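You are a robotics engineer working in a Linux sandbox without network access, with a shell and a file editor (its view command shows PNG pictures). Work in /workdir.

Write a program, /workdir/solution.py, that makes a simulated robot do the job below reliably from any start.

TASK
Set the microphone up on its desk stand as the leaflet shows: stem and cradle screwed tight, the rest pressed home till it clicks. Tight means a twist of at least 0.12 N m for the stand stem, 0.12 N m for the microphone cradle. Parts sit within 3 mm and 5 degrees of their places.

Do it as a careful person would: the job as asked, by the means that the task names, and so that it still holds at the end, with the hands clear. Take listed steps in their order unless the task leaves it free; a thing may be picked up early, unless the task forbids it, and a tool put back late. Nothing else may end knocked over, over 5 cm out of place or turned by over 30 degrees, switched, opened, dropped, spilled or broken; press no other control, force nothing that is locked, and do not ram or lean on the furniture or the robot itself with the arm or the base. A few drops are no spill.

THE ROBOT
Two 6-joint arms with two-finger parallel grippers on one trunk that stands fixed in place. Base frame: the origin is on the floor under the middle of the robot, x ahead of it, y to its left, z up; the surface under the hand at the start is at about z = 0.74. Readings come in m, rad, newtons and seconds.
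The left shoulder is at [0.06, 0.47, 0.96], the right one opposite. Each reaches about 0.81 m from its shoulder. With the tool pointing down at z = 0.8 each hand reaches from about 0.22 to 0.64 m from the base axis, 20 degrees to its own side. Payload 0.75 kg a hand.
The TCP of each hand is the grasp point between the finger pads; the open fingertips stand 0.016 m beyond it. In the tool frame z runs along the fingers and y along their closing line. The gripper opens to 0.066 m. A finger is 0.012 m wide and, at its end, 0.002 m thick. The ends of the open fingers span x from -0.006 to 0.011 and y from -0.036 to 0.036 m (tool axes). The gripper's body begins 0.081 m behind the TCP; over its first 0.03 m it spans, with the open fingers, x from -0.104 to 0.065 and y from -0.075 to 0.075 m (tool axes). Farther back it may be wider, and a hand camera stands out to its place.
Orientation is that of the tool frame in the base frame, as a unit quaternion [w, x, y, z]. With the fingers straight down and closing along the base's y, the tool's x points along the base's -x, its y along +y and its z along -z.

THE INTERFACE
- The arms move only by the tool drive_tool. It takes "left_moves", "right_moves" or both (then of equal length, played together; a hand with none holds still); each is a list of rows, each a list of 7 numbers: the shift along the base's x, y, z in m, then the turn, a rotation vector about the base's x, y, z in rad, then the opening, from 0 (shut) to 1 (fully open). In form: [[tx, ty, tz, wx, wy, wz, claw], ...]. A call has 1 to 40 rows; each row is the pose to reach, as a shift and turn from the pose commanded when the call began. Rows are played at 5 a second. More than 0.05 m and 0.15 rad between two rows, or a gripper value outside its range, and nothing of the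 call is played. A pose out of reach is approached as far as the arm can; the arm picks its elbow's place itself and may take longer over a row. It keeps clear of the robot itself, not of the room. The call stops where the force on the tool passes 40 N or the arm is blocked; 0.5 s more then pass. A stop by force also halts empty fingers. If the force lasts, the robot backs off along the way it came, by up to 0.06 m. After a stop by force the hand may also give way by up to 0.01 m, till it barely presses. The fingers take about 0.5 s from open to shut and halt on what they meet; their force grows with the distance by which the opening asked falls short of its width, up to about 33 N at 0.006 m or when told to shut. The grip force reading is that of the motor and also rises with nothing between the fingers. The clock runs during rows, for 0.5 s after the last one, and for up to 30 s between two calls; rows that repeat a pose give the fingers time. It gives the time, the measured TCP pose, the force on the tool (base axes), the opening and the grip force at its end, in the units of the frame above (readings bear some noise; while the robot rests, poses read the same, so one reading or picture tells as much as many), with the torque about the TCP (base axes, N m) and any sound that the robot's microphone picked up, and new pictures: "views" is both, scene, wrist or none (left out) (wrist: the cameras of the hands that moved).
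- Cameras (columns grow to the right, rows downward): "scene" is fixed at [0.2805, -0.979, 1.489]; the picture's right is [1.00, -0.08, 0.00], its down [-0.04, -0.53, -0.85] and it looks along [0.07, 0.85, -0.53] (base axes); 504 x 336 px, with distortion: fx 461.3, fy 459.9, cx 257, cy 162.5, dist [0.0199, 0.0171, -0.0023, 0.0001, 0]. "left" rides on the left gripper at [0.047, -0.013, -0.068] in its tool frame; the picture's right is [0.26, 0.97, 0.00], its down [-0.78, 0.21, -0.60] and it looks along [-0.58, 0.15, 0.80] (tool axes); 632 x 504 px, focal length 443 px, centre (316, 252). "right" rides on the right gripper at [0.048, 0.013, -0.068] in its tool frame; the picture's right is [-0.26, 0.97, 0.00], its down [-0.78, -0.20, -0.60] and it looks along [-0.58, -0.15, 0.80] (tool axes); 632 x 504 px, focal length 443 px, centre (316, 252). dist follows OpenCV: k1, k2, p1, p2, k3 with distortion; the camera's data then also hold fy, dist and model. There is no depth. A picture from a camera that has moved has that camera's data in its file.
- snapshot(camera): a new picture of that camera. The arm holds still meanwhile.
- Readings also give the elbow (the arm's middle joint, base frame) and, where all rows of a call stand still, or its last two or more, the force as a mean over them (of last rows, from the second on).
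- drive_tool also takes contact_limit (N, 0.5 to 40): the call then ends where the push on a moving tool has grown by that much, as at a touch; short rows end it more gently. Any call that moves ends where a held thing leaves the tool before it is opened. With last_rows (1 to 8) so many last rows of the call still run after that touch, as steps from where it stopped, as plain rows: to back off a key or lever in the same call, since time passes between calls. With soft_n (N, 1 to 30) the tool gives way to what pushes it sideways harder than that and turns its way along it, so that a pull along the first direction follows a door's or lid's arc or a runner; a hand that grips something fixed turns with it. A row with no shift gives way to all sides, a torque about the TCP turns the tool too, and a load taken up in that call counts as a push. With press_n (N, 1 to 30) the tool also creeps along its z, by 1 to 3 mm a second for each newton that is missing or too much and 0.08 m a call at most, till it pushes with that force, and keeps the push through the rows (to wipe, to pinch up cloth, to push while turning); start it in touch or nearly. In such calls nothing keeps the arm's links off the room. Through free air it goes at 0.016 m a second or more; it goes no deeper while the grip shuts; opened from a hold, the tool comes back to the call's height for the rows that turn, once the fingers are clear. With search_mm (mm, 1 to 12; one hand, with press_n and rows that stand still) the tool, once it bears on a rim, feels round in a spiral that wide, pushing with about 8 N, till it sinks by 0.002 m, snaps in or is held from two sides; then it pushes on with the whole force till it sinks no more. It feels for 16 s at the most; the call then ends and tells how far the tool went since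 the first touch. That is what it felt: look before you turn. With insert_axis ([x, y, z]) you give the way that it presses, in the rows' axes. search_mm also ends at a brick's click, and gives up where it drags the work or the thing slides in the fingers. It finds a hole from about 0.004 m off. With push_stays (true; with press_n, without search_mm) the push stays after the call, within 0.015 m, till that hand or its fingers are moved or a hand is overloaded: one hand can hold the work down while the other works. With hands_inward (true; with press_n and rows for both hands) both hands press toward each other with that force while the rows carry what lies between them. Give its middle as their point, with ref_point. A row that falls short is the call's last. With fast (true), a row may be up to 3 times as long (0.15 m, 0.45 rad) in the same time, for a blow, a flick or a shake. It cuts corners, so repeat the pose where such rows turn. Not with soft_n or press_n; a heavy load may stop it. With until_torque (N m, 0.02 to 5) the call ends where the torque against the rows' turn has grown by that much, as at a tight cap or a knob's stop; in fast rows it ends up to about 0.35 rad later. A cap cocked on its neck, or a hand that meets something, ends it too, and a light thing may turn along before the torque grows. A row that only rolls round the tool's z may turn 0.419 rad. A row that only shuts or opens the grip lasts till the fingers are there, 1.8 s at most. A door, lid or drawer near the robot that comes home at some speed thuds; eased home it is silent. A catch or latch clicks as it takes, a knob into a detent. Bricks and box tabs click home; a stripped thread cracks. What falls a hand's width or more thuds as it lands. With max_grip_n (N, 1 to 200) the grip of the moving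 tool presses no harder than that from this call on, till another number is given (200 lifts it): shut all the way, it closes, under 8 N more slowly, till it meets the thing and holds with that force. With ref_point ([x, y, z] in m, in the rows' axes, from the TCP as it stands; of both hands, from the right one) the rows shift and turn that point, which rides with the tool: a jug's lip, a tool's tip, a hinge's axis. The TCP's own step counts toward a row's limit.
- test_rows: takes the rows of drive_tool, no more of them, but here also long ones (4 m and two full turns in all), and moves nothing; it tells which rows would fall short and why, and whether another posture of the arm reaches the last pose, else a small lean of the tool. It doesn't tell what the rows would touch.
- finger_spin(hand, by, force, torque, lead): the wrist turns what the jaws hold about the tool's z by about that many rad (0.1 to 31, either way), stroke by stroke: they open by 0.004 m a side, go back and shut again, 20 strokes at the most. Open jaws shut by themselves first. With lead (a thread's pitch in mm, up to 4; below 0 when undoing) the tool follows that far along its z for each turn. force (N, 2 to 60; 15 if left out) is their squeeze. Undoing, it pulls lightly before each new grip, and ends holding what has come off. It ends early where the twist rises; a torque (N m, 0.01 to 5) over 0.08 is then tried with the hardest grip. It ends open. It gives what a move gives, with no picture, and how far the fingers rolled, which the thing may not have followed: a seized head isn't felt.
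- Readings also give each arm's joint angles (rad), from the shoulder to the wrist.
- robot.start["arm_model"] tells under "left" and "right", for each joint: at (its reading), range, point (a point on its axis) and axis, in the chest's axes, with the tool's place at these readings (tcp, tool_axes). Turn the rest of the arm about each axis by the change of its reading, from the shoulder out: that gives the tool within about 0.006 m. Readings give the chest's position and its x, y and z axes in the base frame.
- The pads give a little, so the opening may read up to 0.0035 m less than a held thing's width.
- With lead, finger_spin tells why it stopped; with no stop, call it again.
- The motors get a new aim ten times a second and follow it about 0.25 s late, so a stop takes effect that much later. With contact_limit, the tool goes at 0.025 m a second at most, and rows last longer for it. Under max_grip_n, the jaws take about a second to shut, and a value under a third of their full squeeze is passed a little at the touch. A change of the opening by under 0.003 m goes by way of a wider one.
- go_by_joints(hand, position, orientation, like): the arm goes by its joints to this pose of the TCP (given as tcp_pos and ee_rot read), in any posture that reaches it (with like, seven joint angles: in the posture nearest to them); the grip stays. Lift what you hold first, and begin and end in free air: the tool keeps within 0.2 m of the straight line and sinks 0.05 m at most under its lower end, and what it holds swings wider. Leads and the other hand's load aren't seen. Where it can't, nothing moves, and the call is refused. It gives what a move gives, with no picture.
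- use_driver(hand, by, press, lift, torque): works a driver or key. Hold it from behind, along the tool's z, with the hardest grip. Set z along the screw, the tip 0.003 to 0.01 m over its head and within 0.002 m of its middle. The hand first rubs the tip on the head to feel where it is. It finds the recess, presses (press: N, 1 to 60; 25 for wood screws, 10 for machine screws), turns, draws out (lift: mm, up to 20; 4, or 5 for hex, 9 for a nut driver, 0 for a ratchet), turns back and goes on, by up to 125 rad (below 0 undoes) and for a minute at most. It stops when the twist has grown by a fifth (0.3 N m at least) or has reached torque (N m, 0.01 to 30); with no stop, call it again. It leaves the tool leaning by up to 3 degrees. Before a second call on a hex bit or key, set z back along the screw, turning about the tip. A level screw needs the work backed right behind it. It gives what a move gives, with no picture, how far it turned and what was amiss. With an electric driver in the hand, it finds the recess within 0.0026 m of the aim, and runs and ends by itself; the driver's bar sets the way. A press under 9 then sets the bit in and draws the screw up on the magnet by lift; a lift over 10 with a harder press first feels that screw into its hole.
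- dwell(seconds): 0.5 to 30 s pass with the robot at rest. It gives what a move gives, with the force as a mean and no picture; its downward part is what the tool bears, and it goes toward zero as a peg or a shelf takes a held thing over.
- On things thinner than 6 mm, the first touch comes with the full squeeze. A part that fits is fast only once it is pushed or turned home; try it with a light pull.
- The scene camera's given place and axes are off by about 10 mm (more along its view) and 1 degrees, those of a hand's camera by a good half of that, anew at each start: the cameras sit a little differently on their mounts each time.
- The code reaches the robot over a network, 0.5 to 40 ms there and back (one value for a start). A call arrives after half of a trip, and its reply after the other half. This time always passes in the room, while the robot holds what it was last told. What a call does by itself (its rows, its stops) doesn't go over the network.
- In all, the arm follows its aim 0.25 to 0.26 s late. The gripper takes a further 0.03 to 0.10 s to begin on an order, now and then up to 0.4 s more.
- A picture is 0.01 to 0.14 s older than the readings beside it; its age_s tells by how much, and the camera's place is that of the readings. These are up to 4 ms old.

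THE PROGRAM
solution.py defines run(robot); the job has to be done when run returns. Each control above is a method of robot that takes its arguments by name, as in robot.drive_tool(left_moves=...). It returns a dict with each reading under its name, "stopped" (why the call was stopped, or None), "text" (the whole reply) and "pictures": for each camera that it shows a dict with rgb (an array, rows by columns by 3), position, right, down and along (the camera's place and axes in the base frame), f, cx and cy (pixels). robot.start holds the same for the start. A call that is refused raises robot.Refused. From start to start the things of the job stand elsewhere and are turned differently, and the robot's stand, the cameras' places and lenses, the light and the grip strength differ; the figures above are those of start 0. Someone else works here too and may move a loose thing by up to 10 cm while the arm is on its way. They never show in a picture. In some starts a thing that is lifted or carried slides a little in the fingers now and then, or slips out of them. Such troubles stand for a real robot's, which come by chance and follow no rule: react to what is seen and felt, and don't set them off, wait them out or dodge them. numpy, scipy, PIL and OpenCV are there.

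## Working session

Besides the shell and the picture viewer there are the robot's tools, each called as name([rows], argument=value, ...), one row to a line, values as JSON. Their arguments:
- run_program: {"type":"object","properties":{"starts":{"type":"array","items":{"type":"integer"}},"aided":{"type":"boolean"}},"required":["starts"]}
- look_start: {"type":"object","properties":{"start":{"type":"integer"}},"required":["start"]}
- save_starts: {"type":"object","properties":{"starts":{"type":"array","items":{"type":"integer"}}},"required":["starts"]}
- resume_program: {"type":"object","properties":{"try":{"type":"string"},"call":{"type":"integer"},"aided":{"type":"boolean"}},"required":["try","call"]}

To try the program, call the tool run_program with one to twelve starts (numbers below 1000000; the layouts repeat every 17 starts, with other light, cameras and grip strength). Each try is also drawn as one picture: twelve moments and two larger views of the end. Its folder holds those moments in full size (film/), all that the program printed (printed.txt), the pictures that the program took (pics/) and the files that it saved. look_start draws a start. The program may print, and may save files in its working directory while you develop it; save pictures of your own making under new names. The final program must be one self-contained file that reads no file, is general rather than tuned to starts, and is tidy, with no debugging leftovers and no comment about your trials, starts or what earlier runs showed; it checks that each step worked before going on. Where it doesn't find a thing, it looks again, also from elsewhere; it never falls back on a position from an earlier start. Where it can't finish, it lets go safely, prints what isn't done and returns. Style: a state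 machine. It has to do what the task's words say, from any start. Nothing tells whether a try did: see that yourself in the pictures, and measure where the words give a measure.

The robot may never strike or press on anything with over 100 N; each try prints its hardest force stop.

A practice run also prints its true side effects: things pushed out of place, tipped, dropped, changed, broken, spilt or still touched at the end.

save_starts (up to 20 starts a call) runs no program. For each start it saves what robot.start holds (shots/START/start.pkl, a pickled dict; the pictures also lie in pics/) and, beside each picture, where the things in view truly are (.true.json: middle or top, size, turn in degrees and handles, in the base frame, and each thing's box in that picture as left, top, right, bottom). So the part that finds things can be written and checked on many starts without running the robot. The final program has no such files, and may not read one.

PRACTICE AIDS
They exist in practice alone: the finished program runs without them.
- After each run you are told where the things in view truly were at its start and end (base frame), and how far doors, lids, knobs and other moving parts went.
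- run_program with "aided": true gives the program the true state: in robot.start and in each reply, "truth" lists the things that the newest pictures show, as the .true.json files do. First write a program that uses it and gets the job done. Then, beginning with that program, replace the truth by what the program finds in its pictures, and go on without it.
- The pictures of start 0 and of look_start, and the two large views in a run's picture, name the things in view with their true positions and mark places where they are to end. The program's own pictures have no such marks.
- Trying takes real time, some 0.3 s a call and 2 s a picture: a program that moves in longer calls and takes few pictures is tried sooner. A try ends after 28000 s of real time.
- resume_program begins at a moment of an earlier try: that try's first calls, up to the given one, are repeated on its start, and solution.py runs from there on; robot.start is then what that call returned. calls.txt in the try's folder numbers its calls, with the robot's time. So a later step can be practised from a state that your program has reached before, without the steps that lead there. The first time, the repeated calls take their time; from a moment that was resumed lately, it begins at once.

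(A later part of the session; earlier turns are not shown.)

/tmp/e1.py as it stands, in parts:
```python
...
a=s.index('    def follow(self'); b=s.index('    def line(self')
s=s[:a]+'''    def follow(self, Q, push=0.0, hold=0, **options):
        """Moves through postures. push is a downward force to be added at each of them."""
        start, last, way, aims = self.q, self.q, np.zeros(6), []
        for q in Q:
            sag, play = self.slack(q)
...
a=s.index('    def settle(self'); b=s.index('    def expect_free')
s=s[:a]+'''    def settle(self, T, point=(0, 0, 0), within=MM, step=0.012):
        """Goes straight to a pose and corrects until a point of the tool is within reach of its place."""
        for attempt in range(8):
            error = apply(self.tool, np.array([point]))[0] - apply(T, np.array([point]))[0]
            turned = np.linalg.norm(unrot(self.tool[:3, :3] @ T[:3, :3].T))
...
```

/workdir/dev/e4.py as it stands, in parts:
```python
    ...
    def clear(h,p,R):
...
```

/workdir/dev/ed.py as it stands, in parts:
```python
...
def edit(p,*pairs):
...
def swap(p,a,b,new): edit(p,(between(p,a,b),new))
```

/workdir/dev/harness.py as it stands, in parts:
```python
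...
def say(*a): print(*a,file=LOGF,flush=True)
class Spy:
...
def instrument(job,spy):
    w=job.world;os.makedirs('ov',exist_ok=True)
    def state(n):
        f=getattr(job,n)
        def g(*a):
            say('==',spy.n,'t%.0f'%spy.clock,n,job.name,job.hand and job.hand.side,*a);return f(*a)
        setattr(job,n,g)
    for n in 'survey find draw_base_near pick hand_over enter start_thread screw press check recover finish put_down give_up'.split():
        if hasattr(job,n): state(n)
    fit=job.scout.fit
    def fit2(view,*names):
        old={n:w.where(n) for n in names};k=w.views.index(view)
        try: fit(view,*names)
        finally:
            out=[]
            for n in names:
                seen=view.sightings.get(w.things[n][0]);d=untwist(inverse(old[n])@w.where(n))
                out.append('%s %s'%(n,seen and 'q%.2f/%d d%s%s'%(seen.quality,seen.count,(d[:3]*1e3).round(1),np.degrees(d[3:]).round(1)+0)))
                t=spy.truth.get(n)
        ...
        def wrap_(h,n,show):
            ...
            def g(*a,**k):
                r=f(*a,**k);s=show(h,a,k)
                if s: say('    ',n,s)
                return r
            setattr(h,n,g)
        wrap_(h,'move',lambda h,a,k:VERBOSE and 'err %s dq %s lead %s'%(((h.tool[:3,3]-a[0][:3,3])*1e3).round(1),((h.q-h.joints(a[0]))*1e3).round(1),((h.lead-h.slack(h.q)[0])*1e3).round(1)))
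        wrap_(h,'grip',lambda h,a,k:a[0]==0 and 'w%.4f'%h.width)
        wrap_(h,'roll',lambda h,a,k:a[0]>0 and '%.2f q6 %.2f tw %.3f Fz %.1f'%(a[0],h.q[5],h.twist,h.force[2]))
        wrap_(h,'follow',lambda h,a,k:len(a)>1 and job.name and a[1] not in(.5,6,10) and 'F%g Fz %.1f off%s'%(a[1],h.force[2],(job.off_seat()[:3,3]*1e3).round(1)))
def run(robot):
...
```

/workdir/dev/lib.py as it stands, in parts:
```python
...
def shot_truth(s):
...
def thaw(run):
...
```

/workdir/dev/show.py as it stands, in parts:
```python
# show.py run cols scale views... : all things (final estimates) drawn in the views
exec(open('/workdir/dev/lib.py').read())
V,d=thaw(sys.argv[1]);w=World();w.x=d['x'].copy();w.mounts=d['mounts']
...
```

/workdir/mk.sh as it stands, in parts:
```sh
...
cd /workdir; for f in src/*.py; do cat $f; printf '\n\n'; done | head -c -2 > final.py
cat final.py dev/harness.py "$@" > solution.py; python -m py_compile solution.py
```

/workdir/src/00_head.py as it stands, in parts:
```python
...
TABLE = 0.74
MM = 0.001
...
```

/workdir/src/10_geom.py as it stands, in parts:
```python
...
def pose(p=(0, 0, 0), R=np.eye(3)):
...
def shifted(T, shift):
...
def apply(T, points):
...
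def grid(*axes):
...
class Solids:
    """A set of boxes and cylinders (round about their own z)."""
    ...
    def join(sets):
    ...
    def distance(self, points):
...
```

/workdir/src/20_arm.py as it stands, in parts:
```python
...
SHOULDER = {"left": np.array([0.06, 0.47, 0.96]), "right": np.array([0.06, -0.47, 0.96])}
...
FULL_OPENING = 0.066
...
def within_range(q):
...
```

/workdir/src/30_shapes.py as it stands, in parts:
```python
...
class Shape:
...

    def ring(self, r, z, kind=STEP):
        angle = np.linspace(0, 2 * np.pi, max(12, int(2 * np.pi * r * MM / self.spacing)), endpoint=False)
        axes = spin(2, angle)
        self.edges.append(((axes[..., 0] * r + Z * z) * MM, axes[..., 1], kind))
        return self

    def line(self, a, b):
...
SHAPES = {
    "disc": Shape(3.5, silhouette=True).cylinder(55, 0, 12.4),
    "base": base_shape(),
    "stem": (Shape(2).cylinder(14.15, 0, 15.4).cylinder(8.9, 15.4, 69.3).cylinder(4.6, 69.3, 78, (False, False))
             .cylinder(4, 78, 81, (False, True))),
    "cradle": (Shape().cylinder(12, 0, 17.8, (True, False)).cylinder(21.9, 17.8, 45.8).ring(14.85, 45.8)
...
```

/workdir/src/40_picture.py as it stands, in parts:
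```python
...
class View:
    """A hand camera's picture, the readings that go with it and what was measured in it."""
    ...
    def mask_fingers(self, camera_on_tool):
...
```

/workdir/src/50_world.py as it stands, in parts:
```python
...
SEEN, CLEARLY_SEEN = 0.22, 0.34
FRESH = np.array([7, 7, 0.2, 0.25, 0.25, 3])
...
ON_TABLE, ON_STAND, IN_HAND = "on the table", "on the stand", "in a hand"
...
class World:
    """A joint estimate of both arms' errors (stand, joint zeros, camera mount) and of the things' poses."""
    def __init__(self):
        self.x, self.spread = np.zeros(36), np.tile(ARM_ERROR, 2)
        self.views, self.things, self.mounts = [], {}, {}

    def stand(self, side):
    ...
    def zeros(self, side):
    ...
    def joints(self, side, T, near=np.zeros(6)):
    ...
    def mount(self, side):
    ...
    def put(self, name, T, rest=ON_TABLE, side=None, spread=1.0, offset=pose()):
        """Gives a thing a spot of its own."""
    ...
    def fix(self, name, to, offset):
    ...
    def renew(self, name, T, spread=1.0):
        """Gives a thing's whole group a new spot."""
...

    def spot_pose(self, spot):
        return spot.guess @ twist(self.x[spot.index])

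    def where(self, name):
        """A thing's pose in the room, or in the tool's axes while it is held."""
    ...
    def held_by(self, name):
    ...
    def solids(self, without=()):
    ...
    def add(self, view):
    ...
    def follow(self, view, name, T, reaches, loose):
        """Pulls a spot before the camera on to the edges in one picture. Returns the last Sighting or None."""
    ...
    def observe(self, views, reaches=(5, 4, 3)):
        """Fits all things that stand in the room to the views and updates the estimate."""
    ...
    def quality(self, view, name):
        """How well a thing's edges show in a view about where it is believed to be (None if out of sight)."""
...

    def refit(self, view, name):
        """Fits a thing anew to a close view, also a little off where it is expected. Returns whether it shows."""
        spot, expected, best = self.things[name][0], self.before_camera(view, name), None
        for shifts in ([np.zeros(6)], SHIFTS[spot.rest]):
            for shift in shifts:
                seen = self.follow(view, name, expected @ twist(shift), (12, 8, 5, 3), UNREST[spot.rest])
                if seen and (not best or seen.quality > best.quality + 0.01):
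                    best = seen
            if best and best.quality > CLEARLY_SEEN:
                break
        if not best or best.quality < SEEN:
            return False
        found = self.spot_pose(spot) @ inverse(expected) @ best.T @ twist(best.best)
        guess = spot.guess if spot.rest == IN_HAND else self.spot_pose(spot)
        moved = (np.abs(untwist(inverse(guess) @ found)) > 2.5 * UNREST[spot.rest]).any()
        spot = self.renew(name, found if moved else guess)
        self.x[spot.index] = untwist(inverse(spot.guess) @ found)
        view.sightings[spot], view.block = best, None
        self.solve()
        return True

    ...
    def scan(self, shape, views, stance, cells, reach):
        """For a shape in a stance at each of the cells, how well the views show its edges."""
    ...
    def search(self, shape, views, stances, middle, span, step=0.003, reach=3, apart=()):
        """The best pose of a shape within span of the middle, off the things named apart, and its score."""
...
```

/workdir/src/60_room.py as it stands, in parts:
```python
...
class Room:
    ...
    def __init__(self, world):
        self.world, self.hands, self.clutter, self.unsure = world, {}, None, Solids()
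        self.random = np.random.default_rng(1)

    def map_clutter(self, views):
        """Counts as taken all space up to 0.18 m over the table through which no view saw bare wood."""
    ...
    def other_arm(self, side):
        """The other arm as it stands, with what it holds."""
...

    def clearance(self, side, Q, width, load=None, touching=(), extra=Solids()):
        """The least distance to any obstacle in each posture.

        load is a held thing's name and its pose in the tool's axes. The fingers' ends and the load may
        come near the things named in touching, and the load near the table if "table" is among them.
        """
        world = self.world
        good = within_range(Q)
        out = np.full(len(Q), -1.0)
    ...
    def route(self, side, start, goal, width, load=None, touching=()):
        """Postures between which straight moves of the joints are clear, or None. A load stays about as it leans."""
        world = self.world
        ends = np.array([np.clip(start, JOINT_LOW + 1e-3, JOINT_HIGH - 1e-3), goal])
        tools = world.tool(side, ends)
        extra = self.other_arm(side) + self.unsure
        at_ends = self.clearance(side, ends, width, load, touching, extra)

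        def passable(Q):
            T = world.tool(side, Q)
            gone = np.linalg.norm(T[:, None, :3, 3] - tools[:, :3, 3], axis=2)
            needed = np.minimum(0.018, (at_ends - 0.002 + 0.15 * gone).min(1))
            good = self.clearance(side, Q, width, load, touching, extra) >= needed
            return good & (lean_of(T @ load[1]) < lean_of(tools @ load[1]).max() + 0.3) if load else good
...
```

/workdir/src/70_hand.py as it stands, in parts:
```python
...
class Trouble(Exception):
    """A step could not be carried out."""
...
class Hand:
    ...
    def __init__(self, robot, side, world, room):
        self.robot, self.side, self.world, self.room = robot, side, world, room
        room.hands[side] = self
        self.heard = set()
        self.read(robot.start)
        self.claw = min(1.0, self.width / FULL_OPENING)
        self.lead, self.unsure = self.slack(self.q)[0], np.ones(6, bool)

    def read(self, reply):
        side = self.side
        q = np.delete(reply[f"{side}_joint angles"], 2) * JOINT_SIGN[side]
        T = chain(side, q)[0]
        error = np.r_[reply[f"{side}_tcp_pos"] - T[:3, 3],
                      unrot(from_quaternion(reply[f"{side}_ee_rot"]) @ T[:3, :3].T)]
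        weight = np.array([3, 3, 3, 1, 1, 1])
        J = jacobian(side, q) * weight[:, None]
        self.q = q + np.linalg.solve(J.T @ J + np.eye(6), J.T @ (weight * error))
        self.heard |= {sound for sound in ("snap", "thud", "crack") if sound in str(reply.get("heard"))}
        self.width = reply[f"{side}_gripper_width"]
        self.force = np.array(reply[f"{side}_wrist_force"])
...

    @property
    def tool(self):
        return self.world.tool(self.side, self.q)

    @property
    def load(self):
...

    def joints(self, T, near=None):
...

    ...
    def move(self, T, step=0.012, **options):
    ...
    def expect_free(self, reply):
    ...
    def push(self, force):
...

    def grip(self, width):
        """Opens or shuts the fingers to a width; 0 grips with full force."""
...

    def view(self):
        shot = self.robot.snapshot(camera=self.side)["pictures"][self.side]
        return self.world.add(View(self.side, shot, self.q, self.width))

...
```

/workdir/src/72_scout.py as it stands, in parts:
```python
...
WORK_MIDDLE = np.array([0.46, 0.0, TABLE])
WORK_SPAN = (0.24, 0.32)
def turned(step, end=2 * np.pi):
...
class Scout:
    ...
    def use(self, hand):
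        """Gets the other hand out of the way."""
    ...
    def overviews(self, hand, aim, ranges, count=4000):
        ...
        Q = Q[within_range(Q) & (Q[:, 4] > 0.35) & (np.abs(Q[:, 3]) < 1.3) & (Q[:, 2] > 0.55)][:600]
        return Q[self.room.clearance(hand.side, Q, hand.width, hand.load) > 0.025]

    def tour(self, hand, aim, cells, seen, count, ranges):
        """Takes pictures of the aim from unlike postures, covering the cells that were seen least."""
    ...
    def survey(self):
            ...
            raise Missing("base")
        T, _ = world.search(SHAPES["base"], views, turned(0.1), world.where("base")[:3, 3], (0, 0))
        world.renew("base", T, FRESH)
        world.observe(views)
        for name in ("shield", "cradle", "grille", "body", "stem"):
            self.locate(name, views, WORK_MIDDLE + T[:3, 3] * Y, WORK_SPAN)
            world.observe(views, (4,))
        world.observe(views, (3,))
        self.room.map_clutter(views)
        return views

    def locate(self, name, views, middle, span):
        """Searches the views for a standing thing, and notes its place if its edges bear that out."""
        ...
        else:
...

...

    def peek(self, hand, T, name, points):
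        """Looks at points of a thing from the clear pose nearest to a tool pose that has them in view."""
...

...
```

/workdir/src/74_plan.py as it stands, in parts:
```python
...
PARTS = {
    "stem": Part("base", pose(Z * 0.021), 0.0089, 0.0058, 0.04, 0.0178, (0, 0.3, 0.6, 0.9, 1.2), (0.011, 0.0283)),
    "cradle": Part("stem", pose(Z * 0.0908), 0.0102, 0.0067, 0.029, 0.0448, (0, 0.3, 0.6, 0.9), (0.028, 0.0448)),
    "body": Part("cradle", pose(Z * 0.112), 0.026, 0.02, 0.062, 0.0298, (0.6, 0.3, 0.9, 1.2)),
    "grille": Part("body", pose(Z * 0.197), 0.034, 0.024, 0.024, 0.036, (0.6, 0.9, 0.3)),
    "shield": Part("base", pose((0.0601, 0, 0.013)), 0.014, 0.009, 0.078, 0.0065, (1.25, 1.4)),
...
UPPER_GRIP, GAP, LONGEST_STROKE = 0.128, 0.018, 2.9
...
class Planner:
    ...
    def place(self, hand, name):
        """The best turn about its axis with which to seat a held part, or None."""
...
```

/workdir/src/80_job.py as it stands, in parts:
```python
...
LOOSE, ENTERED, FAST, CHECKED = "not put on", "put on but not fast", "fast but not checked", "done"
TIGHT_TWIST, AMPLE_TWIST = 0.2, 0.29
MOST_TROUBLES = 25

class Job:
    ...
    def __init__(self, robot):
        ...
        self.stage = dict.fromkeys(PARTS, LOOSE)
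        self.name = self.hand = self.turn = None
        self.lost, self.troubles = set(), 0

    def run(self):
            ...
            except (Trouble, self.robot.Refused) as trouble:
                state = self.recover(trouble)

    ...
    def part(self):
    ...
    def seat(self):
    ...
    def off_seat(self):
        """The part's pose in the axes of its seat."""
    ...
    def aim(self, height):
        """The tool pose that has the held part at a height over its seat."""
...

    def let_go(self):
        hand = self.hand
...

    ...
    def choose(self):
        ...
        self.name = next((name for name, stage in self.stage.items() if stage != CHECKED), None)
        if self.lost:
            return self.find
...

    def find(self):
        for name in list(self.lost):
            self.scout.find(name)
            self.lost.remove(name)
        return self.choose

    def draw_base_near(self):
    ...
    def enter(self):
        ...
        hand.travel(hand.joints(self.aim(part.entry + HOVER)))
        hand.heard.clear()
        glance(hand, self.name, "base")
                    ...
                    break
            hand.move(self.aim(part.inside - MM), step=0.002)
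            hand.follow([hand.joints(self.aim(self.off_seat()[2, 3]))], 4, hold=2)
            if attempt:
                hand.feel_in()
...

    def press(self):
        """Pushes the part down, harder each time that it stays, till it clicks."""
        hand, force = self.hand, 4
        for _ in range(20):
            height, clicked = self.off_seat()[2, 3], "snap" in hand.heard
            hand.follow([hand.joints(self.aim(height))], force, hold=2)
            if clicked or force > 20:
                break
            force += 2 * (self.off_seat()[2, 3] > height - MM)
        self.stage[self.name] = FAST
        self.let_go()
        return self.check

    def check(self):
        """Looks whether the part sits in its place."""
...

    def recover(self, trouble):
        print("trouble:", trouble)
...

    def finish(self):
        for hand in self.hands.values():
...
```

View /workdir/m1.png

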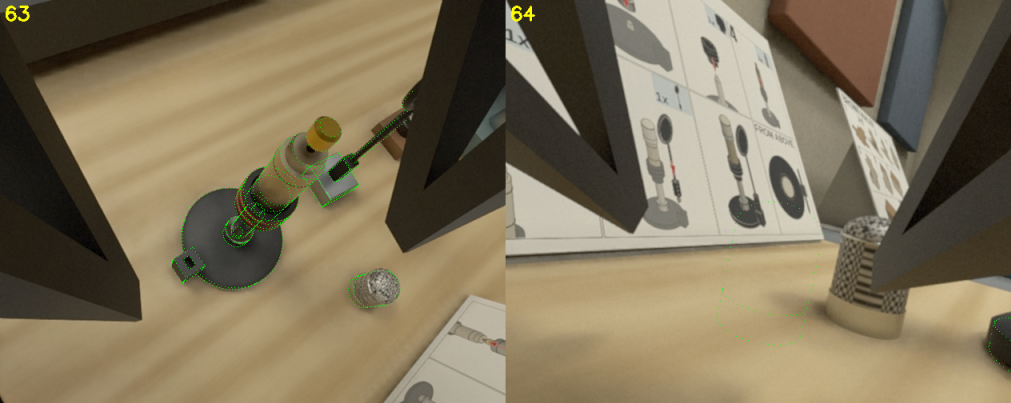

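```bash
cd /workdir && export OMP_NUM_THREADS=1 OPENBLAS_NUM_THREADS=1; cp -r src bak/src_b; cat > dev/s1.py <<'EOF'
# true vs false search scores with few views
exec(open('/workdir/dev/lib.py').read())
rng=np.random.default_rng(0)
for run in sorted(glob.glob('/workdir/runs/027_*'))+['/workdir/runs/035_start11']:
    V,d=thaw(run);w=World();w.x=d['x'].copy();w.mounts=d['mounts'];V=V[2:16]
    for v in V: v.mask_fingers(w.mount(v.side))
    P=shot_truth(int(run.split('start')[1]));th=d['things']
    if '035' in run: continue
    for n,T in th.items(): w.put(n,T,spread=FRESH)
    w.fix('shield','holder',pose())
    out=[]
    for n in ('stem','cradle','body','grille','shield','base'):
        T=th[n];vs=[v for v in V if w.quality(v,n) is not None][:4];sh=SHAPES[{'shield':'rod','base':'disc'}.get(n,n)]
        cells=T[:3,3]*[1,1,0]+grid(np.arange(-.128,.13,.004),np.arange(-.128,.13,.004),[TABLE])
        sc=w.scan(sh,vs,pose(),cells,3);far=np.linalg.norm(cells[:,:2]-T[:2,3],axis=1)>.035
        free=w.solids([n,'holder'] if n=='shield' else [n]).distance(cells+.01*Z)>.008
        k=np.argmax(np.where(far&free,sc,-9));qt=np.median([w.quality(v,n) for v in vs])
        old=w.things[n];w.put(n,pose(cells[k]));qf=[q for v in vs if (q:=w.quality(v,n)) is not None];w.things[n]=old
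        out.append('%s %d %.2f/%.2f q %.2f/%.2f'%(n,len(vs),sc[~far].max(),sc[k],qt,np.median(qf) if qf else 0))
    print(run[-8:],' | '.join(out))
EOF
python dev/s1.py
```

```text
7_start0 stem 4 0.32/0.21 q 0.49/0.23 | cradle 4 0.44/0.10 q 0.42/0.08 | body 4 0.33/0.09 q 0.46/0.10 | grille 4 0.35/0.16 q 0.59/0.14 | shield 4 0.39/0.28 q 0.59/0.31 | base 4 0.51/0.10 q 0.53/0.08
7_start1 stem 4 0.38/0.14 q 0.53/0.22 | cradle 4 0.47/0.18 q 0.56/0.12 | body 4 0.33/0.14 q 0.50/0.11 | grille 4 0.40/0.20 q 0.63/0.23 | shield 4 0.48/0.33 q 0.59/0.26 | base 4 0.52/0.12 q 0.54/0.10
7_start2 stem 4 0.35/0.13 q 0.47/0.14 | cradle 4 0.46/0.13 q 0.51/0.10 | body 4 0.31/0.10 q 0.47/0.06 | grille 4 0.36/0.13 q 0.46/0.13 | shield 4 0.44/0.30 q 0.53/0.19 | base 4 0.51/0.10 q 0.52/0.08
7_start3 stem 4 0.40/0.12 q 0.53/0.12 | cradle 4 0.50/0.12 q 0.55/0.13 | body 4 0.36/0.08 q 0.52/0.10 | grille 4 0.35/0.21 q 0.58/0.16 | shield 4 0.49/0.28 q 0.70/0.25 | base 4 0.52/0.15 q 0.58/0.08
7_start6 stem 4 0.33/0.18 q 0.48/0.23 | cradle 4 0.48/0.16 q 0.50/0.11 | body 4 0.28/0.12 q 0.43/0.06 | grille 4 0.31/0.08 q 0.41/0.10 | shield 4 0.38/0.26 q 0.53/0.20 | base 4 0.50/0.10 q 0.52/0.07
7_start9 stem 4 0.42/0.12 q 0.57/0.14 | cradle 4 0.47/0.07 q 0.49/0.06 | body 4 0.33/0.10 q 0.52/0.10 | grille 4 0.30/0.17 q 0.56/0.15 | shield 4 0.43/0.30 q 0.71/0.35 | base 4 0.50/0.11 q 0.56/0.05
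```

```bash
cd /workdir && cat > /tmp/e2.py <<'EOF'
exec(open('/workdir/dev/ed.py').read())
edit('50_world.py',('self.views, self.things, self.mounts = [], {}, {}','self.views, self.things, self.lost, self.mounts = [], {}, {}, {}'),
('''    def spot_pose(self''','''    def lose(self, name, place):
        """Forgets a thing's group, except where it was last and how it hangs together."""
        self.lost[name] = place, self.group(name)
        for other in self.lost[name][1]:
            del self.things[other]

    def spot_pose(self'''),
('''    def refit(self''','''    def shows(self, views, name):
        """The usual quality of a thing in those views that have it in sight, or None."""
        qualities = [quality for view in views if (quality := self.quality(view, name)) is not None]
        return np.median(qualities) if qualities else None

    def refit(self'''))
edit('60_room.py',('self.world, self.hands, self.clutter, self.unsure = world, {}, None, Solids()','self.world, self.hands, self.clutter = world, {}, None'),
('extra = self.other_arm(side) + self.unsure','extra = self.other_arm(side) + self.unsure()'),
('''    def clearance(self''','''    def unsure(self):
        """The space in which the missing things may stand."""
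        lost = self.world.lost.values()
        heights = [max(offset[2, 3] + SHAPES[name].height for name, offset in group.items()) for _, group in lost]
        return Solids([pose([*place[:2], TABLE]) for place, _ in lost], [(0.14, 0.14, h) for h in heights], [True] * len(lost))

    def clearance(self'''))
edit('30_shapes.py',('''    def ring(self''','''    @property
    def height(self):
        return (self.solids.frames[:, 2, 3] + (np.abs(self.solids.frames[:, 2, :3]) * self.solids.halves).sum(1)).max()

    def ring(self'''))
edit('70_hand.py',('''    def grip(self''','''    def withdraw(self, shift):
        """Goes straight as far along a shift as the way gets no tighter."""
        T = shifted(self.tool, np.linspace(0, 1, 11)[:, None] * shift)
        Q = self.joints(T)
        free = self.room.clearance(self.side, Q, self.width, self.load, extra=self.room.other_arm(self.side))
        reached = np.argmin(np.r_[free >= min(free[0] - 0.003, 0.008), False]) - 1
        if reached > 0 and within_range(Q[reached]):
            self.follow(self.line(T[reached]))

    def grip(self'''),
('''        shot = self.robot.snapshot(camera=self.side)["pictures"][self.side]
        return self.world.add(View(self.side, shot, self.q, self.width))''','''        reply = self.robot.snapshot(camera=self.side)
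        self.listen(reply)
        return self.world.add(View(self.side, reply["pictures"][self.side], self.q, self.width))'''),
('''        self.heard |= {sound for sound in ("snap", "thud", "crack") if sound in str(reply.get("heard"))}
''','''        self.listen(reply)
'''),
('''    @property
    def tool(self)''','''    def listen(self, reply):
        self.clicked |= any(sound in str(reply.get("heard")) for sound in ("snap", "click"))

    @property
    def tool(self)'''),('self.heard = set()','self.clicked = False'))
edit('72_scout.py',('hand.width, hand.load) > 0.025]','hand.width, hand.load, extra=self.room.unsure()) > 0.025]'),
('''        T, _ = world.search(SHAPES["base"], views, turned(0.1), world.where("base")[:3, 3], (0, 0))
        world.renew("base", T, FRESH)
        world.observe(views)
        for name in ("shield", "cradle", "grille", "body", "stem"):
            self.locate(name, views, WORK_MIDDLE + T[:3, 3] * Y, WORK_SPAN)
            world.observe(views, (4,))
        world.observe(views, (3,))
        self.room.map_clutter(views)
        return views
''','''        T, _ = world.search(SHAPES["base"], views, turned(0.1), world.where("base")[:3, 3], (0, 0))
        world.renew("base", T, FRESH)
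        world.observe(views)
        middle = WORK_MIDDLE + T[:3, 3] * Y
        for name in ("shield", "cradle", "grille", "body", "stem"):
            world.lost[name] = middle, {name: pose()}
            self.locate(name, views, WORK_SPAN)
        world.observe(views, (3,))
        self.room.map_clutter(views)
'''))
swap('72_scout.py','    def locate(self','    def peek(self','''    def locate(self, name, views, span):
        """Searches the views for a missing thing, and notes its place if its edges bear that out."""
        world = self.world
        middle, group = world.lost[name]
        known = dict(world.things)
        rough = SHAPES[{"shield": "rod", "base": "disc"}.get(name, name)]
        T, _ = world.search(rough, views, [pose()], middle, span, 0.004, 3, ["holder"] * (name == "shield"))
        if rough is not SHAPES[name]:
            T, _ = world.search(SHAPES[name], views, turned(0.05), T[:3, 3], (0.002, 0.002), 0.002, 3, known)
        world.put(name, T, spread=FRESH)
        for other, offset in ({"holder": pose()} if name == "shield" else group).items():
            world.fix(other, name, offset)
        world.observe(views, (4,))
        if (world.shows(views, name) or 0) > CLEARLY_SEEN:
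            del world.lost[name]
        else:
            world.things = known
            world.observe(views, (4,))
        return name not in world.lost

    def find(self, name):
        """Looks for a missing thing: near its last place first, then from elsewhere and farther afield."""
        middle = self.world.lost[name][0] * [1, 1, 0] + TABLE * Z
        hands = sorted(self.hands.values(), key=lambda hand: (bool(hand.load), np.linalg.norm(SHOULDER[hand.side] - middle)))
        views = []
        for attempt, span in enumerate((0.125, 0.2, 0.35)):
            cells = middle + grid(*[np.linspace(-span, span, 7)] * 2, [0.03])
            own = self.tour(self.use(hands[attempt % 2]), middle, cells, np.zeros(len(cells)), 3 + attempt, (0.3, 0.46))
            self.world.observe(own)
            views += own
            if views and self.locate(name, views, (span, span)):
                return
        raise Trouble(f"the {name} cannot be found")

    def inspect(self, name):
        """Looks at a part on the stand from two sides, and whether the things about are still in their places."""
        world, T = self.world, self.world.where(name)
        hand = min(self.hands.values(), key=lambda hand: np.linalg.norm(hand.tool[:3, 3] - T[:3, 3]))
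        hand.grip(FULL_OPENING)
        points = np.vstack([T[:3, 3] + grid([0], [0], [0, 0.05]), apply(world.where("base"), grid([-0.04, 0.06], [-0.04, 0.04], [0.01]))])
        views = self.tour(hand, points[:3].mean(0), points, np.zeros(len(points)), 2, (0.24, 0.34))
        if not views:
            raise Trouble(f"the {name} cannot be looked at")
        for view in views:
            self.fit(view, "base", name)
        for other in set(world.things) - {"holder", name, *world.group("base")}:
            if (world.shows(views, other) or 1) < SEEN / 2:
                world.lose(other, world.where(other)[:3, 3])

''')
f='80_job.py'
edit(f,('''        self.lost, self.troubles = set(), 0
''','''        self.troubles = dict.fromkeys([None, *PARTS], 0)
'''),('MOST_TROUBLES = 25','MOST_TROUBLES = 10'),
('        if self.lost:','        if self.world.lost:'),
('''        for name in list(self.lost):
            self.scout.find(name)
            self.lost.remove(name)
        return self.choose
''','''        for name in list(self.world.lost):
            self.scout.find(name)
        if self.riding is not None:
            self.world.put(self.name, self.seat() @ self.riding, ON_STAND)
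            self.riding = None
        return self.choose
'''),
('self.name = self.hand = self.turn = None','self.name = self.hand = self.turn = self.riding = None'),
('hand.heard.clear()','hand.clicked = False'),
('''            hand.move(self.aim(part.inside - MM), step=0.002)
            hand.follow([hand.joints(self.aim(self.off_seat()[2, 3]))], 4, hold=2)
''','''            self.lower(part.inside - 2 * MM, 3)
'''),
('''    def let_go(self''','''    def lower(self, height, most):
        """Lowers the held part to a height over its seat. Where it stays, the push grows up to a force."""
        hand, force = self.hand, 0.2
        for _ in range(25):
            before = self.off_seat()[2, 3]
            if before < height or force > most or hand.clicked:
                break
            hand.expect_free(hand.follow([hand.joints(self.aim(before - 0.004))], force, hold=2))
            force = force + 2 if self.off_seat()[2, 3] > before - MM else max(0.2, force - 2)

    def let_go(self'''))
swap(f,'    def press(self','    def check(self','''    def press(self):
        """Pushes the part down till it clicks."""
        self.lower(-0.02, 20)
        self.hand.push(6)
        self.let_go()
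        if not self.hand.clicked and self.troubles[self.name] < 2:
            raise Trouble(f"the {self.name} did not click")
        self.stage[self.name] = FAST
        return self.check

''')
swap(f,'    def recover(self','    def finish(self','''    def recover(self):
        """Gets the hands clear after a failed step and notes what has gone missing."""
        world, name, trouble = self.world, self.name, self.trouble
        print("Trouble:", trouble)
        if self.troubles[name] > MOST_TROUBLES:
            return self.give_up
        if self.room.clutter is None:
            return self.survey
        for hand in self.hands.values():
            if hand.load and hand.grip(0) and hand.width < self.part.width / 3:
                world.lose(name, (hand.tool @ hand.load[1])[:3, 3])
                self.stage[name] = LOOSE
            if hand.load and self.stage[name] == ENTERED:
                self.let_go()
            elif hand.load:
                hand.withdraw(0.03 * Z)
            else:
                hand.grip(max(hand.claw * FULL_OPENING, hand.width + GAP * (hand.claw == 0)))
                hand.withdraw(-0.09 * hand.tool[:3, 2])
        missing = getattr(trouble, "name", None)
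        if missing in world.things and not world.held_by(missing):
            rides = name in world.things and world.things[name][0].rest == ON_STAND
            if rides and missing in (name, "base"):
                self.riding, missing = self.off_seat(), "base"
                del world.things[name]
            world.lose(missing, world.where(missing)[:3, 3])
        return self.choose

    def give_up(self):
        print("Not done:", "; ".join(f"the {name} is {stage}" for name, stage in self.stage.items() if stage != CHECKED))

''')
edit(f,('''                state = self.recover(trouble)''','''                self.troubles[self.name] += 1
                state, self.trouble = self.recover, trouble'''))
edit('dev/harness.py',("""        wrap_(h,'follow',lambda h,a,k:len(a)>1 and job.name and a[1] not in(.5,6,10) and""","""        wrap_(h,'follow',lambda h,a,k:len(a)>1 and job.name in w.things and a[1] not in(.5,6,10) and"""),
("""    fit=job.scout.fit
""","""    loc=job.scout.locate;sh=w.shows
    def shows(v,n):
        r=sh(v,n);say('  shows',n,len(v),r and round(r,2),w.where(n)[:3,3].round(3));return r
    w.shows=shows
    fit=job.scout.fit
"""))
EOF
python /tmp/e2.py && ./mk.sh && echo ok
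```

```text
ok
```

run_program(starts=[11,0,2])

```text
start 11: the program ran to its end; ended at 1015 s after 601 calls; force stops 0; side effects: none; picture: runs/036_start11/film.png
truly, at the start (base frame, m): stand stem middle [0.336, -0.196, 0.78], turned 71.0 degrees; microphone cradle middle [0.588, -0.213, 0.763], turned -63.0 degrees; microphone body middle [0.444, -0.204, 0.799], turned -64.0 degrees; mesh grille middle [0.575, 0.025, 0.766], turned -119.0 degrees; pop shield middle [0.447, 0.076, 0.869], turned -7.0 degrees; shield holder middle [0.447, 0.076, 0.752], turned -7.0 degrees; new valve middle [0.45, 0.22, 0.791], turned -90.0 degrees; stand base middle [0.44, -0.078, 0.758], turned -90.0 degrees; valve holder middle [0.45, 0.22, 0.751], turned -90.0 degrees; milky valve middle [0.456, 0.369, 0.828], turned -90.0 degrees; preamp gain knob middle [0.413, 0.331, 0.764], turned to -140.0 degrees (shut -140.0, open 140.0); valve guard middle [0.456, 0.395, 0.859], turned -90.0 degrees; cassette album middle [0.435, -0.435, 0.774], turned -22.0 degrees; valve middle [0.456, 0.421, 0.828], turned -90.0 degrees
truly, at the end (base frame, m): stand stem middle [0.438, -0.069, 0.801], turned -10.0 degrees; microphone cradle middle [0.438, -0.069, 0.854], turned -84.0 degrees; microphone body middle [0.438, -0.069, 0.91], turned -91.0 degrees; mesh grille middle [0.438, -0.069, 0.963], turned -88.0 degrees; pop shield middle [0.441, -0.129, 0.882], turned 91.0 degrees; valve guard middle [0.456, 0.395, 0.859], turned -90.0 degrees; thumb nut middle [0.456, 0.327, 0.892], turned -90.0 degrees; valve middle [0.456, 0.421, 0.828], turned -90.0 degrees; milky valve middle [0.456, 0.369, 0.828], turned -90.0 degrees; brown mailer left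 inner wall middle [0.265, -0.473, 0.741], turned to 0.0 degrees (shut 90.0, open 0.0); brown mailer left wall top middle [0.265, -0.513, 0.741], turned to 0.0 degrees (shut 90.0, open 0.0); cassette album middle [0.435, -0.435, 0.774], turned -22.0 degrees; brown mailer left outer wall middle [0.265, -0.554, 0.741], turned to -0.0 degrees (shut 90.0, open 0.0); brown mailer left back ear middle [0.358, -0.57, 0.741], turned to 0.0 degrees (shut 90.0, open 0.0); preamp gain knob middle [0.413, 0.331, 0.764], turned to -140.0 degrees (shut -140.0, open 140.0); valve preamp middle [0.48, 0.395, 0.817], turned -90.0 degrees
truly, parts that move: preamp gain knob turns from -140 (shut) to 140 (open) degrees: -140 at the start, -140 to -140 on the way, -140 at the end; brown mailer left lid wing turns from 90 (shut) to 0 (open) degrees: 0 at the start, 0 to 0 on the way, 0 at the end; brown mailer left back ear turns from 90 (shut) to 0 (open) degrees: 0 at the start, 0 to 0 on the way, 0 at the end; brown mailer left inner wall turns from 90 (shut) to 0 (open) degrees: 0 at the start, 0 to 0 on the way, 0 at the end; brown mailer left wall top turns from 90 (shut) to 0 (open) degrees: 0 at the start, 0 to 0 on the way, 0 at the end; brown mailer left outer wall turns from 90 (shut) to 0 (open) degrees: -0 at the start, -0 to -0 on the way, -0 at the end; brown mailer lid turns from 90 (shut) to 0 (open) degrees: -0 at the start, -0 to -0 on the way, -0 at the end; brown mailer back wall turns from 90 (shut) to 0 (open) degrees: -0 at the start, -0 to -0 on the way, -0 at the end
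Trouble: the grille is not in its place
Trouble: the grille is not in its place
Trouble: the grille is not in its place
Trouble: the grille is not in its place
Trouble: the grille is not in its place
Trouble: the grille is not in its place
Trouble: the grille is not in its place
Trouble: no clear route for the right hand
Trouble: no clear route for the right hand
Trouble: no clear route for the right hand
The microphone is set up.
601 calls, cpu 79 ['done', 'done', 'done', 'done', 'done']

start 0: the program ran to its end; ended at 338 s after 189 calls; force stops 0; side effects: none; picture: runs/036_start0/film.png
truly, at the start (base frame, m): stand stem middle [0.481, 0.239, 0.78], turned -10.0 degrees; microphone cradle middle [0.312, -0.148, 0.763], turned 145.0 degrees; microphone body middle [0.344, -0.064, 0.799], turned 163.0 degrees; mesh grille middle [0.54, 0.062, 0.766], turned -33.0 degrees; pop shield middle [0.413, 0.164, 0.869], turned -58.0 degrees; shield holder middle [0.413, 0.164, 0.752], turned -58.0 degrees; new valve middle [0.45, 0.32, 0.791], turned -90.0 degrees; thumb nut middle [0.456, 0.427, 0.892], turned -90.0 degrees; stand base middle [0.44, 0.022, 0.758], turned -90.0 degrees; cassette album middle [0.435, -0.335, 0.774], turned -22.0 degrees; valve holder middle [0.45, 0.32, 0.751], turned -90.0 degrees; brown mailer left inner wall middle [0.265, -0.373, 0.741], turned to 0.0 degrees (shut 90.0, open 0.0); valve guard middle [0.456, 0.495, 0.859], turned -90.0 degrees; milky valve middle [0.456, 0.469, 0.828], turned -90.0 degrees; preamp gain knob middle [0.413, 0.431, 0.764], turned to -140.0 degrees (shut -140.0, open 140.0); brown mailer left wall top middle [0.265, -0.413, 0.741], turned to 0.0 degrees (shut 90.0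, open 0.0)
truly, at the end (base frame, m): stand stem middle [0.438, 0.031, 0.801], turned -2.0 degrees; microphone cradle middle [0.438, 0.031, 0.859], turned 154.0 degrees; microphone body middle [0.344, -0.064, 0.799], turned 163.0 degrees; mesh grille middle [0.54, 0.062, 0.766], turned -33.0 degrees; pop shield middle [0.413, 0.164, 0.869], turned -58.0 degrees; thumb nut middle [0.456, 0.427, 0.892], turned -90.0 degrees; thumb nut middle [0.456, 0.563, 0.892], turned -90.0 degrees; valve guard middle [0.456, 0.495, 0.859], turned -90.0 degrees; brown mailer left outer wall middle [0.265, -0.454, 0.741], turned to -0.0 degrees (shut 90.0, open 0.0); brown mailer left wall top middle [0.265, -0.413, 0.741], turned to 0.0 degrees (shut 90.0, open 0.0); brown mailer left inner wall middle [0.265, -0.373, 0.741], turned to 0.0 degrees (shut 90.0, open 0.0); brown mailer left back ear middle [0.358, -0.47, 0.741], turned to 0.0 degrees (shut 90.0, open 0.0); brown mailer middle [0.265, -0.58, 0.741], turned -90.0 degrees; new valve middle [0.45, 0.32, 0.791], turned -90.0 degrees; brown mailer back wall middle [0.359, -0.58, 0.741], turned to -0.0 degrees (shut 90.0, open 0.0); cassette album middle [0.435, -0.335, 0.774], turned -22.0 degrees
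truly, parts that move: brown mailer left inner wall turns from 90 (shut) to 0 (open) degrees: 0 at the start, 0 to 0 on the way, 0 at the end; preamp gain knob turns from -140 (shut) to 140 (open) degrees: -140 at the start, -140 to -140 on the way, -140 at the end; brown mailer left wall top turns from 90 (shut) to 0 (open) degrees: 0 at the start, 0 to 0 on the way, 0 at the end; brown mailer left lid wing turns from 90 (shut) to 0 (open) degrees: 0 at the start, 0 to 0 on the way, 0 at the end; brown mailer left back ear turns from 90 (shut) to 0 (open) degrees: 0 at the start, 0 to 0 on the way, 0 at the end; brown mailer lid turns from 90 (shut) to 0 (open) degrees: -0 at the start, -0 to -0 on the way, -0 at the end; brown mailer left outer wall turns from 90 (shut) to 0 (open) degrees: -0 at the start, -0 to -0 on the way, -0 at the end; brown mailer left front ear turns from 90 (shut) to 0 (open) degrees: -0 at the start, -0 to -0 on the way, -0 at the end
elf.reach_for(self.scout.use(hand), self.name, hold(), opening, 0.08)
    ~~~~~~~~~~~~~~^^^^^^^^^^^^^^^^^^^^^^^^^^^^^^^^^^^^^^^^^^^^^^^^^^^^^^^^
  File "solution.py", line 1620, in reach_for
    hand.travel(hand.joints(standing_off(self.world.where(name) @ hold, distance), np.zeros(6)))
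    ~~~~~~~~~~~^^^^^^^^^^^^^^^^^^^^^^^^^^^^^^^^^^^^^^^^^^^^^^^^^^^^^^^^^^^^^^^^^^^^^^^^^^^^^^^^^
  File "solution.py", line 1119, in travel
    route = self.room.route(self.side, self.q, goal, self.width, load, touching)
  File "solution.py", line 960, in route
    if passable(between(*ends)).all():
                ~~~~~~~^^^^^^^
  File "solution.py", line 958, in between
    return np.linspace(a, b, 3 + int(np.abs(b - a) @ [0.6, 0.6, 0.45, 0.2, 0.2, 0.1] / 0.015))
                                 ~~~^^^^^^^^^^^^^^^^^^^^^^^^^^^^^^^^^^^^^^^^^^^^^^^^^^^^^^^^^
ValueError: cannot convert float NaN to integer

189 calls, cpu 30 ['done', 'put on but not fast', 'not put on', 'not put on', 'not put on']

start 2: the program ran to its end; ended at 566 s after 299 calls; force stops 0; side effects: none; picture: runs/036_start2/film.png
truly, at the start (base frame, m): stand stem middle [0.596, 0.161, 0.78], turned 35.0 degrees; microphone cradle middle [0.308, 0.058, 0.763], turned 142.0 degrees; microphone body middle [0.382, 0.07, 0.799], turned 178.0 degrees; mesh grille middle [0.361, -0.081, 0.766], turned -131.0 degrees; pop shield middle [0.439, 0.202, 0.869], turned -48.0 degrees; thumb nut middle [0.506, 0.477, 0.892], turned -90.0 degrees; shield holder middle [0.439, 0.202, 0.752], turned -48.0 degrees; new valve middle [0.5, 0.37, 0.791], turned -90.0 degrees; valve holder middle [0.5, 0.37, 0.751], turned -90.0 degrees; valve guard middle [0.506, 0.545, 0.859], turned -90.0 degrees; milky valve middle [0.506, 0.519, 0.828], turned -90.0 degrees; preamp gain knob middle [0.463, 0.481, 0.764], turned to -140.0 degrees (shut -140.0, open 140.0); stand base middle [0.49, 0.072, 0.758], turned -90.0 degrees; valve middle [0.506, 0.571, 0.828], turned -90.0 degrees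; thumb nut middle [0.506, 0.613, 0.892], turned -90.0 degrees; cassette album middle [0.485, -0.285, 0.774], turned -22.0 degrees
truly, at the end (base frame, m): stand stem middle [0.49, 0.08, 0.801], turned 50.0 degrees; microphone cradle middle [0.49, 0.08, 0.859], turned 111.0 degrees; microphone body middle [0.382, 0.07, 0.799], turned 178.0 degrees; mesh grille middle [0.361, -0.081, 0.766], turned -131.0 degrees; pop shield middle [0.439, 0.202, 0.869], turned -48.0 degrees; stand base middle [0.49, 0.072, 0.758], turned -90.0 degrees; shield holder middle [0.439, 0.202, 0.752], turned -48.0 degrees; leaflet middle [0.774, 0.089, 0.873], turned -95.0 degrees; new valve middle [0.5, 0.37, 0.791], turned -90.0 degrees; valve holder middle [0.5, 0.37, 0.751], turned -90.0 degrees; brown mailer front wall middle [0.222, -0.53, 0.741], turned to -0.0 degrees (shut 90.0, open 0.0); brown mailer middle [0.315, -0.53, 0.741], turned -90.0 degrees; brown mailer left outer wall middle [0.315, -0.404, 0.741], turned to -0.0 degrees (shut 90.0, open 0.0); thumb nut middle [0.506, 0.477, 0.892], turned -90.0 degrees; brown mailer left wall top middle [0.315, -0.363, 0.741], turned to 0.0 degrees (shut 90.0, open 0.0); brown mailer left back ear middle [0.408, -0.42, 0.741], turned to 0.0 degrees (shut 90.0, open 0.0)
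truly, parts that move: preamp gain knob turns from -140 (shut) to 140 (open) degrees: -140 at the start, -140 to -140 on the way, -140 at the end; brown mailer left lid wing turns from 90 (shut) to 0 (open) degrees: 0 at the start, 0 to 0 on the way, 0 at the end; brown mailer left back ear turns from 90 (shut) to 0 (open) degrees: 0 at the start, 0 to 0 on the way, 0 at the end; brown mailer lid turns from 90 (shut) to 0 (open) degrees: -0 at the start, -0 to -0 on the way, -0 at the end; brown mailer back wall turns from 90 (shut) to 0 (open) degrees: -0 at the start, -0 to -0 on the way, -0 at the end; brown mailer tuck flap turns from 90 (shut) to 0 (open) degrees: -0 at the start, -0 to -0 on the way, -0 at the end; brown mailer left outer wall turns from 90 (shut) to 0 (open) degrees: -0 at the start, -0 to -0 on the way, -0 at the end; brown mailer left wall top turns from 90 (shut) to 0 (open) degrees: 0 at the start, 0 to 0 on the way, 0 at the end
Trouble: the grille cannot be found
Trouble: the grille cannot be found
Trouble: the grille cannot be found
elf.reach_for(self.scout.use(hand), self.name, hold(), opening, 0.08)
    ~~~~~~~~~~~~~~^^^^^^^^^^^^^^^^^^^^^^^^^^^^^^^^^^^^^^^^^^^^^^^^^^^^^^^^
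  File "solution.py", line 1620, in reach_for
    hand.travel(hand.joints(standing_off(self.world.where(name) @ hold, distance), np.zeros(6)))
    ~~~~~~~~~~~^^^^^^^^^^^^^^^^^^^^^^^^^^^^^^^^^^^^^^^^^^^^^^^^^^^^^^^^^^^^^^^^^^^^^^^^^^^^^^^^^
  File "solution.py", line 1119, in travel
    route = self.room.route(self.side, self.q, goal, self.width, load, touching)
  File "solution.py", line 960, in route
    if passable(between(*ends)).all():
                ~~~~~~~^^^^^^^
  File "solution.py", line 958, in between
    return np.linspace(a, b, 3 + int(np.abs(b - a) @ [0.6, 0.6, 0.45, 0.2, 0.2, 0.1] / 0.015))
                                 ~~~^^^^^^^^^^^^^^^^^^^^^^^^^^^^^^^^^^^^^^^^^^^^^^^^^^^^^^^^^
ValueError: cannot convert float NaN to integer

299 calls, cpu 53 ['done', 'put on but not fast', 'not put on', 'not put on', 'not put on']
```

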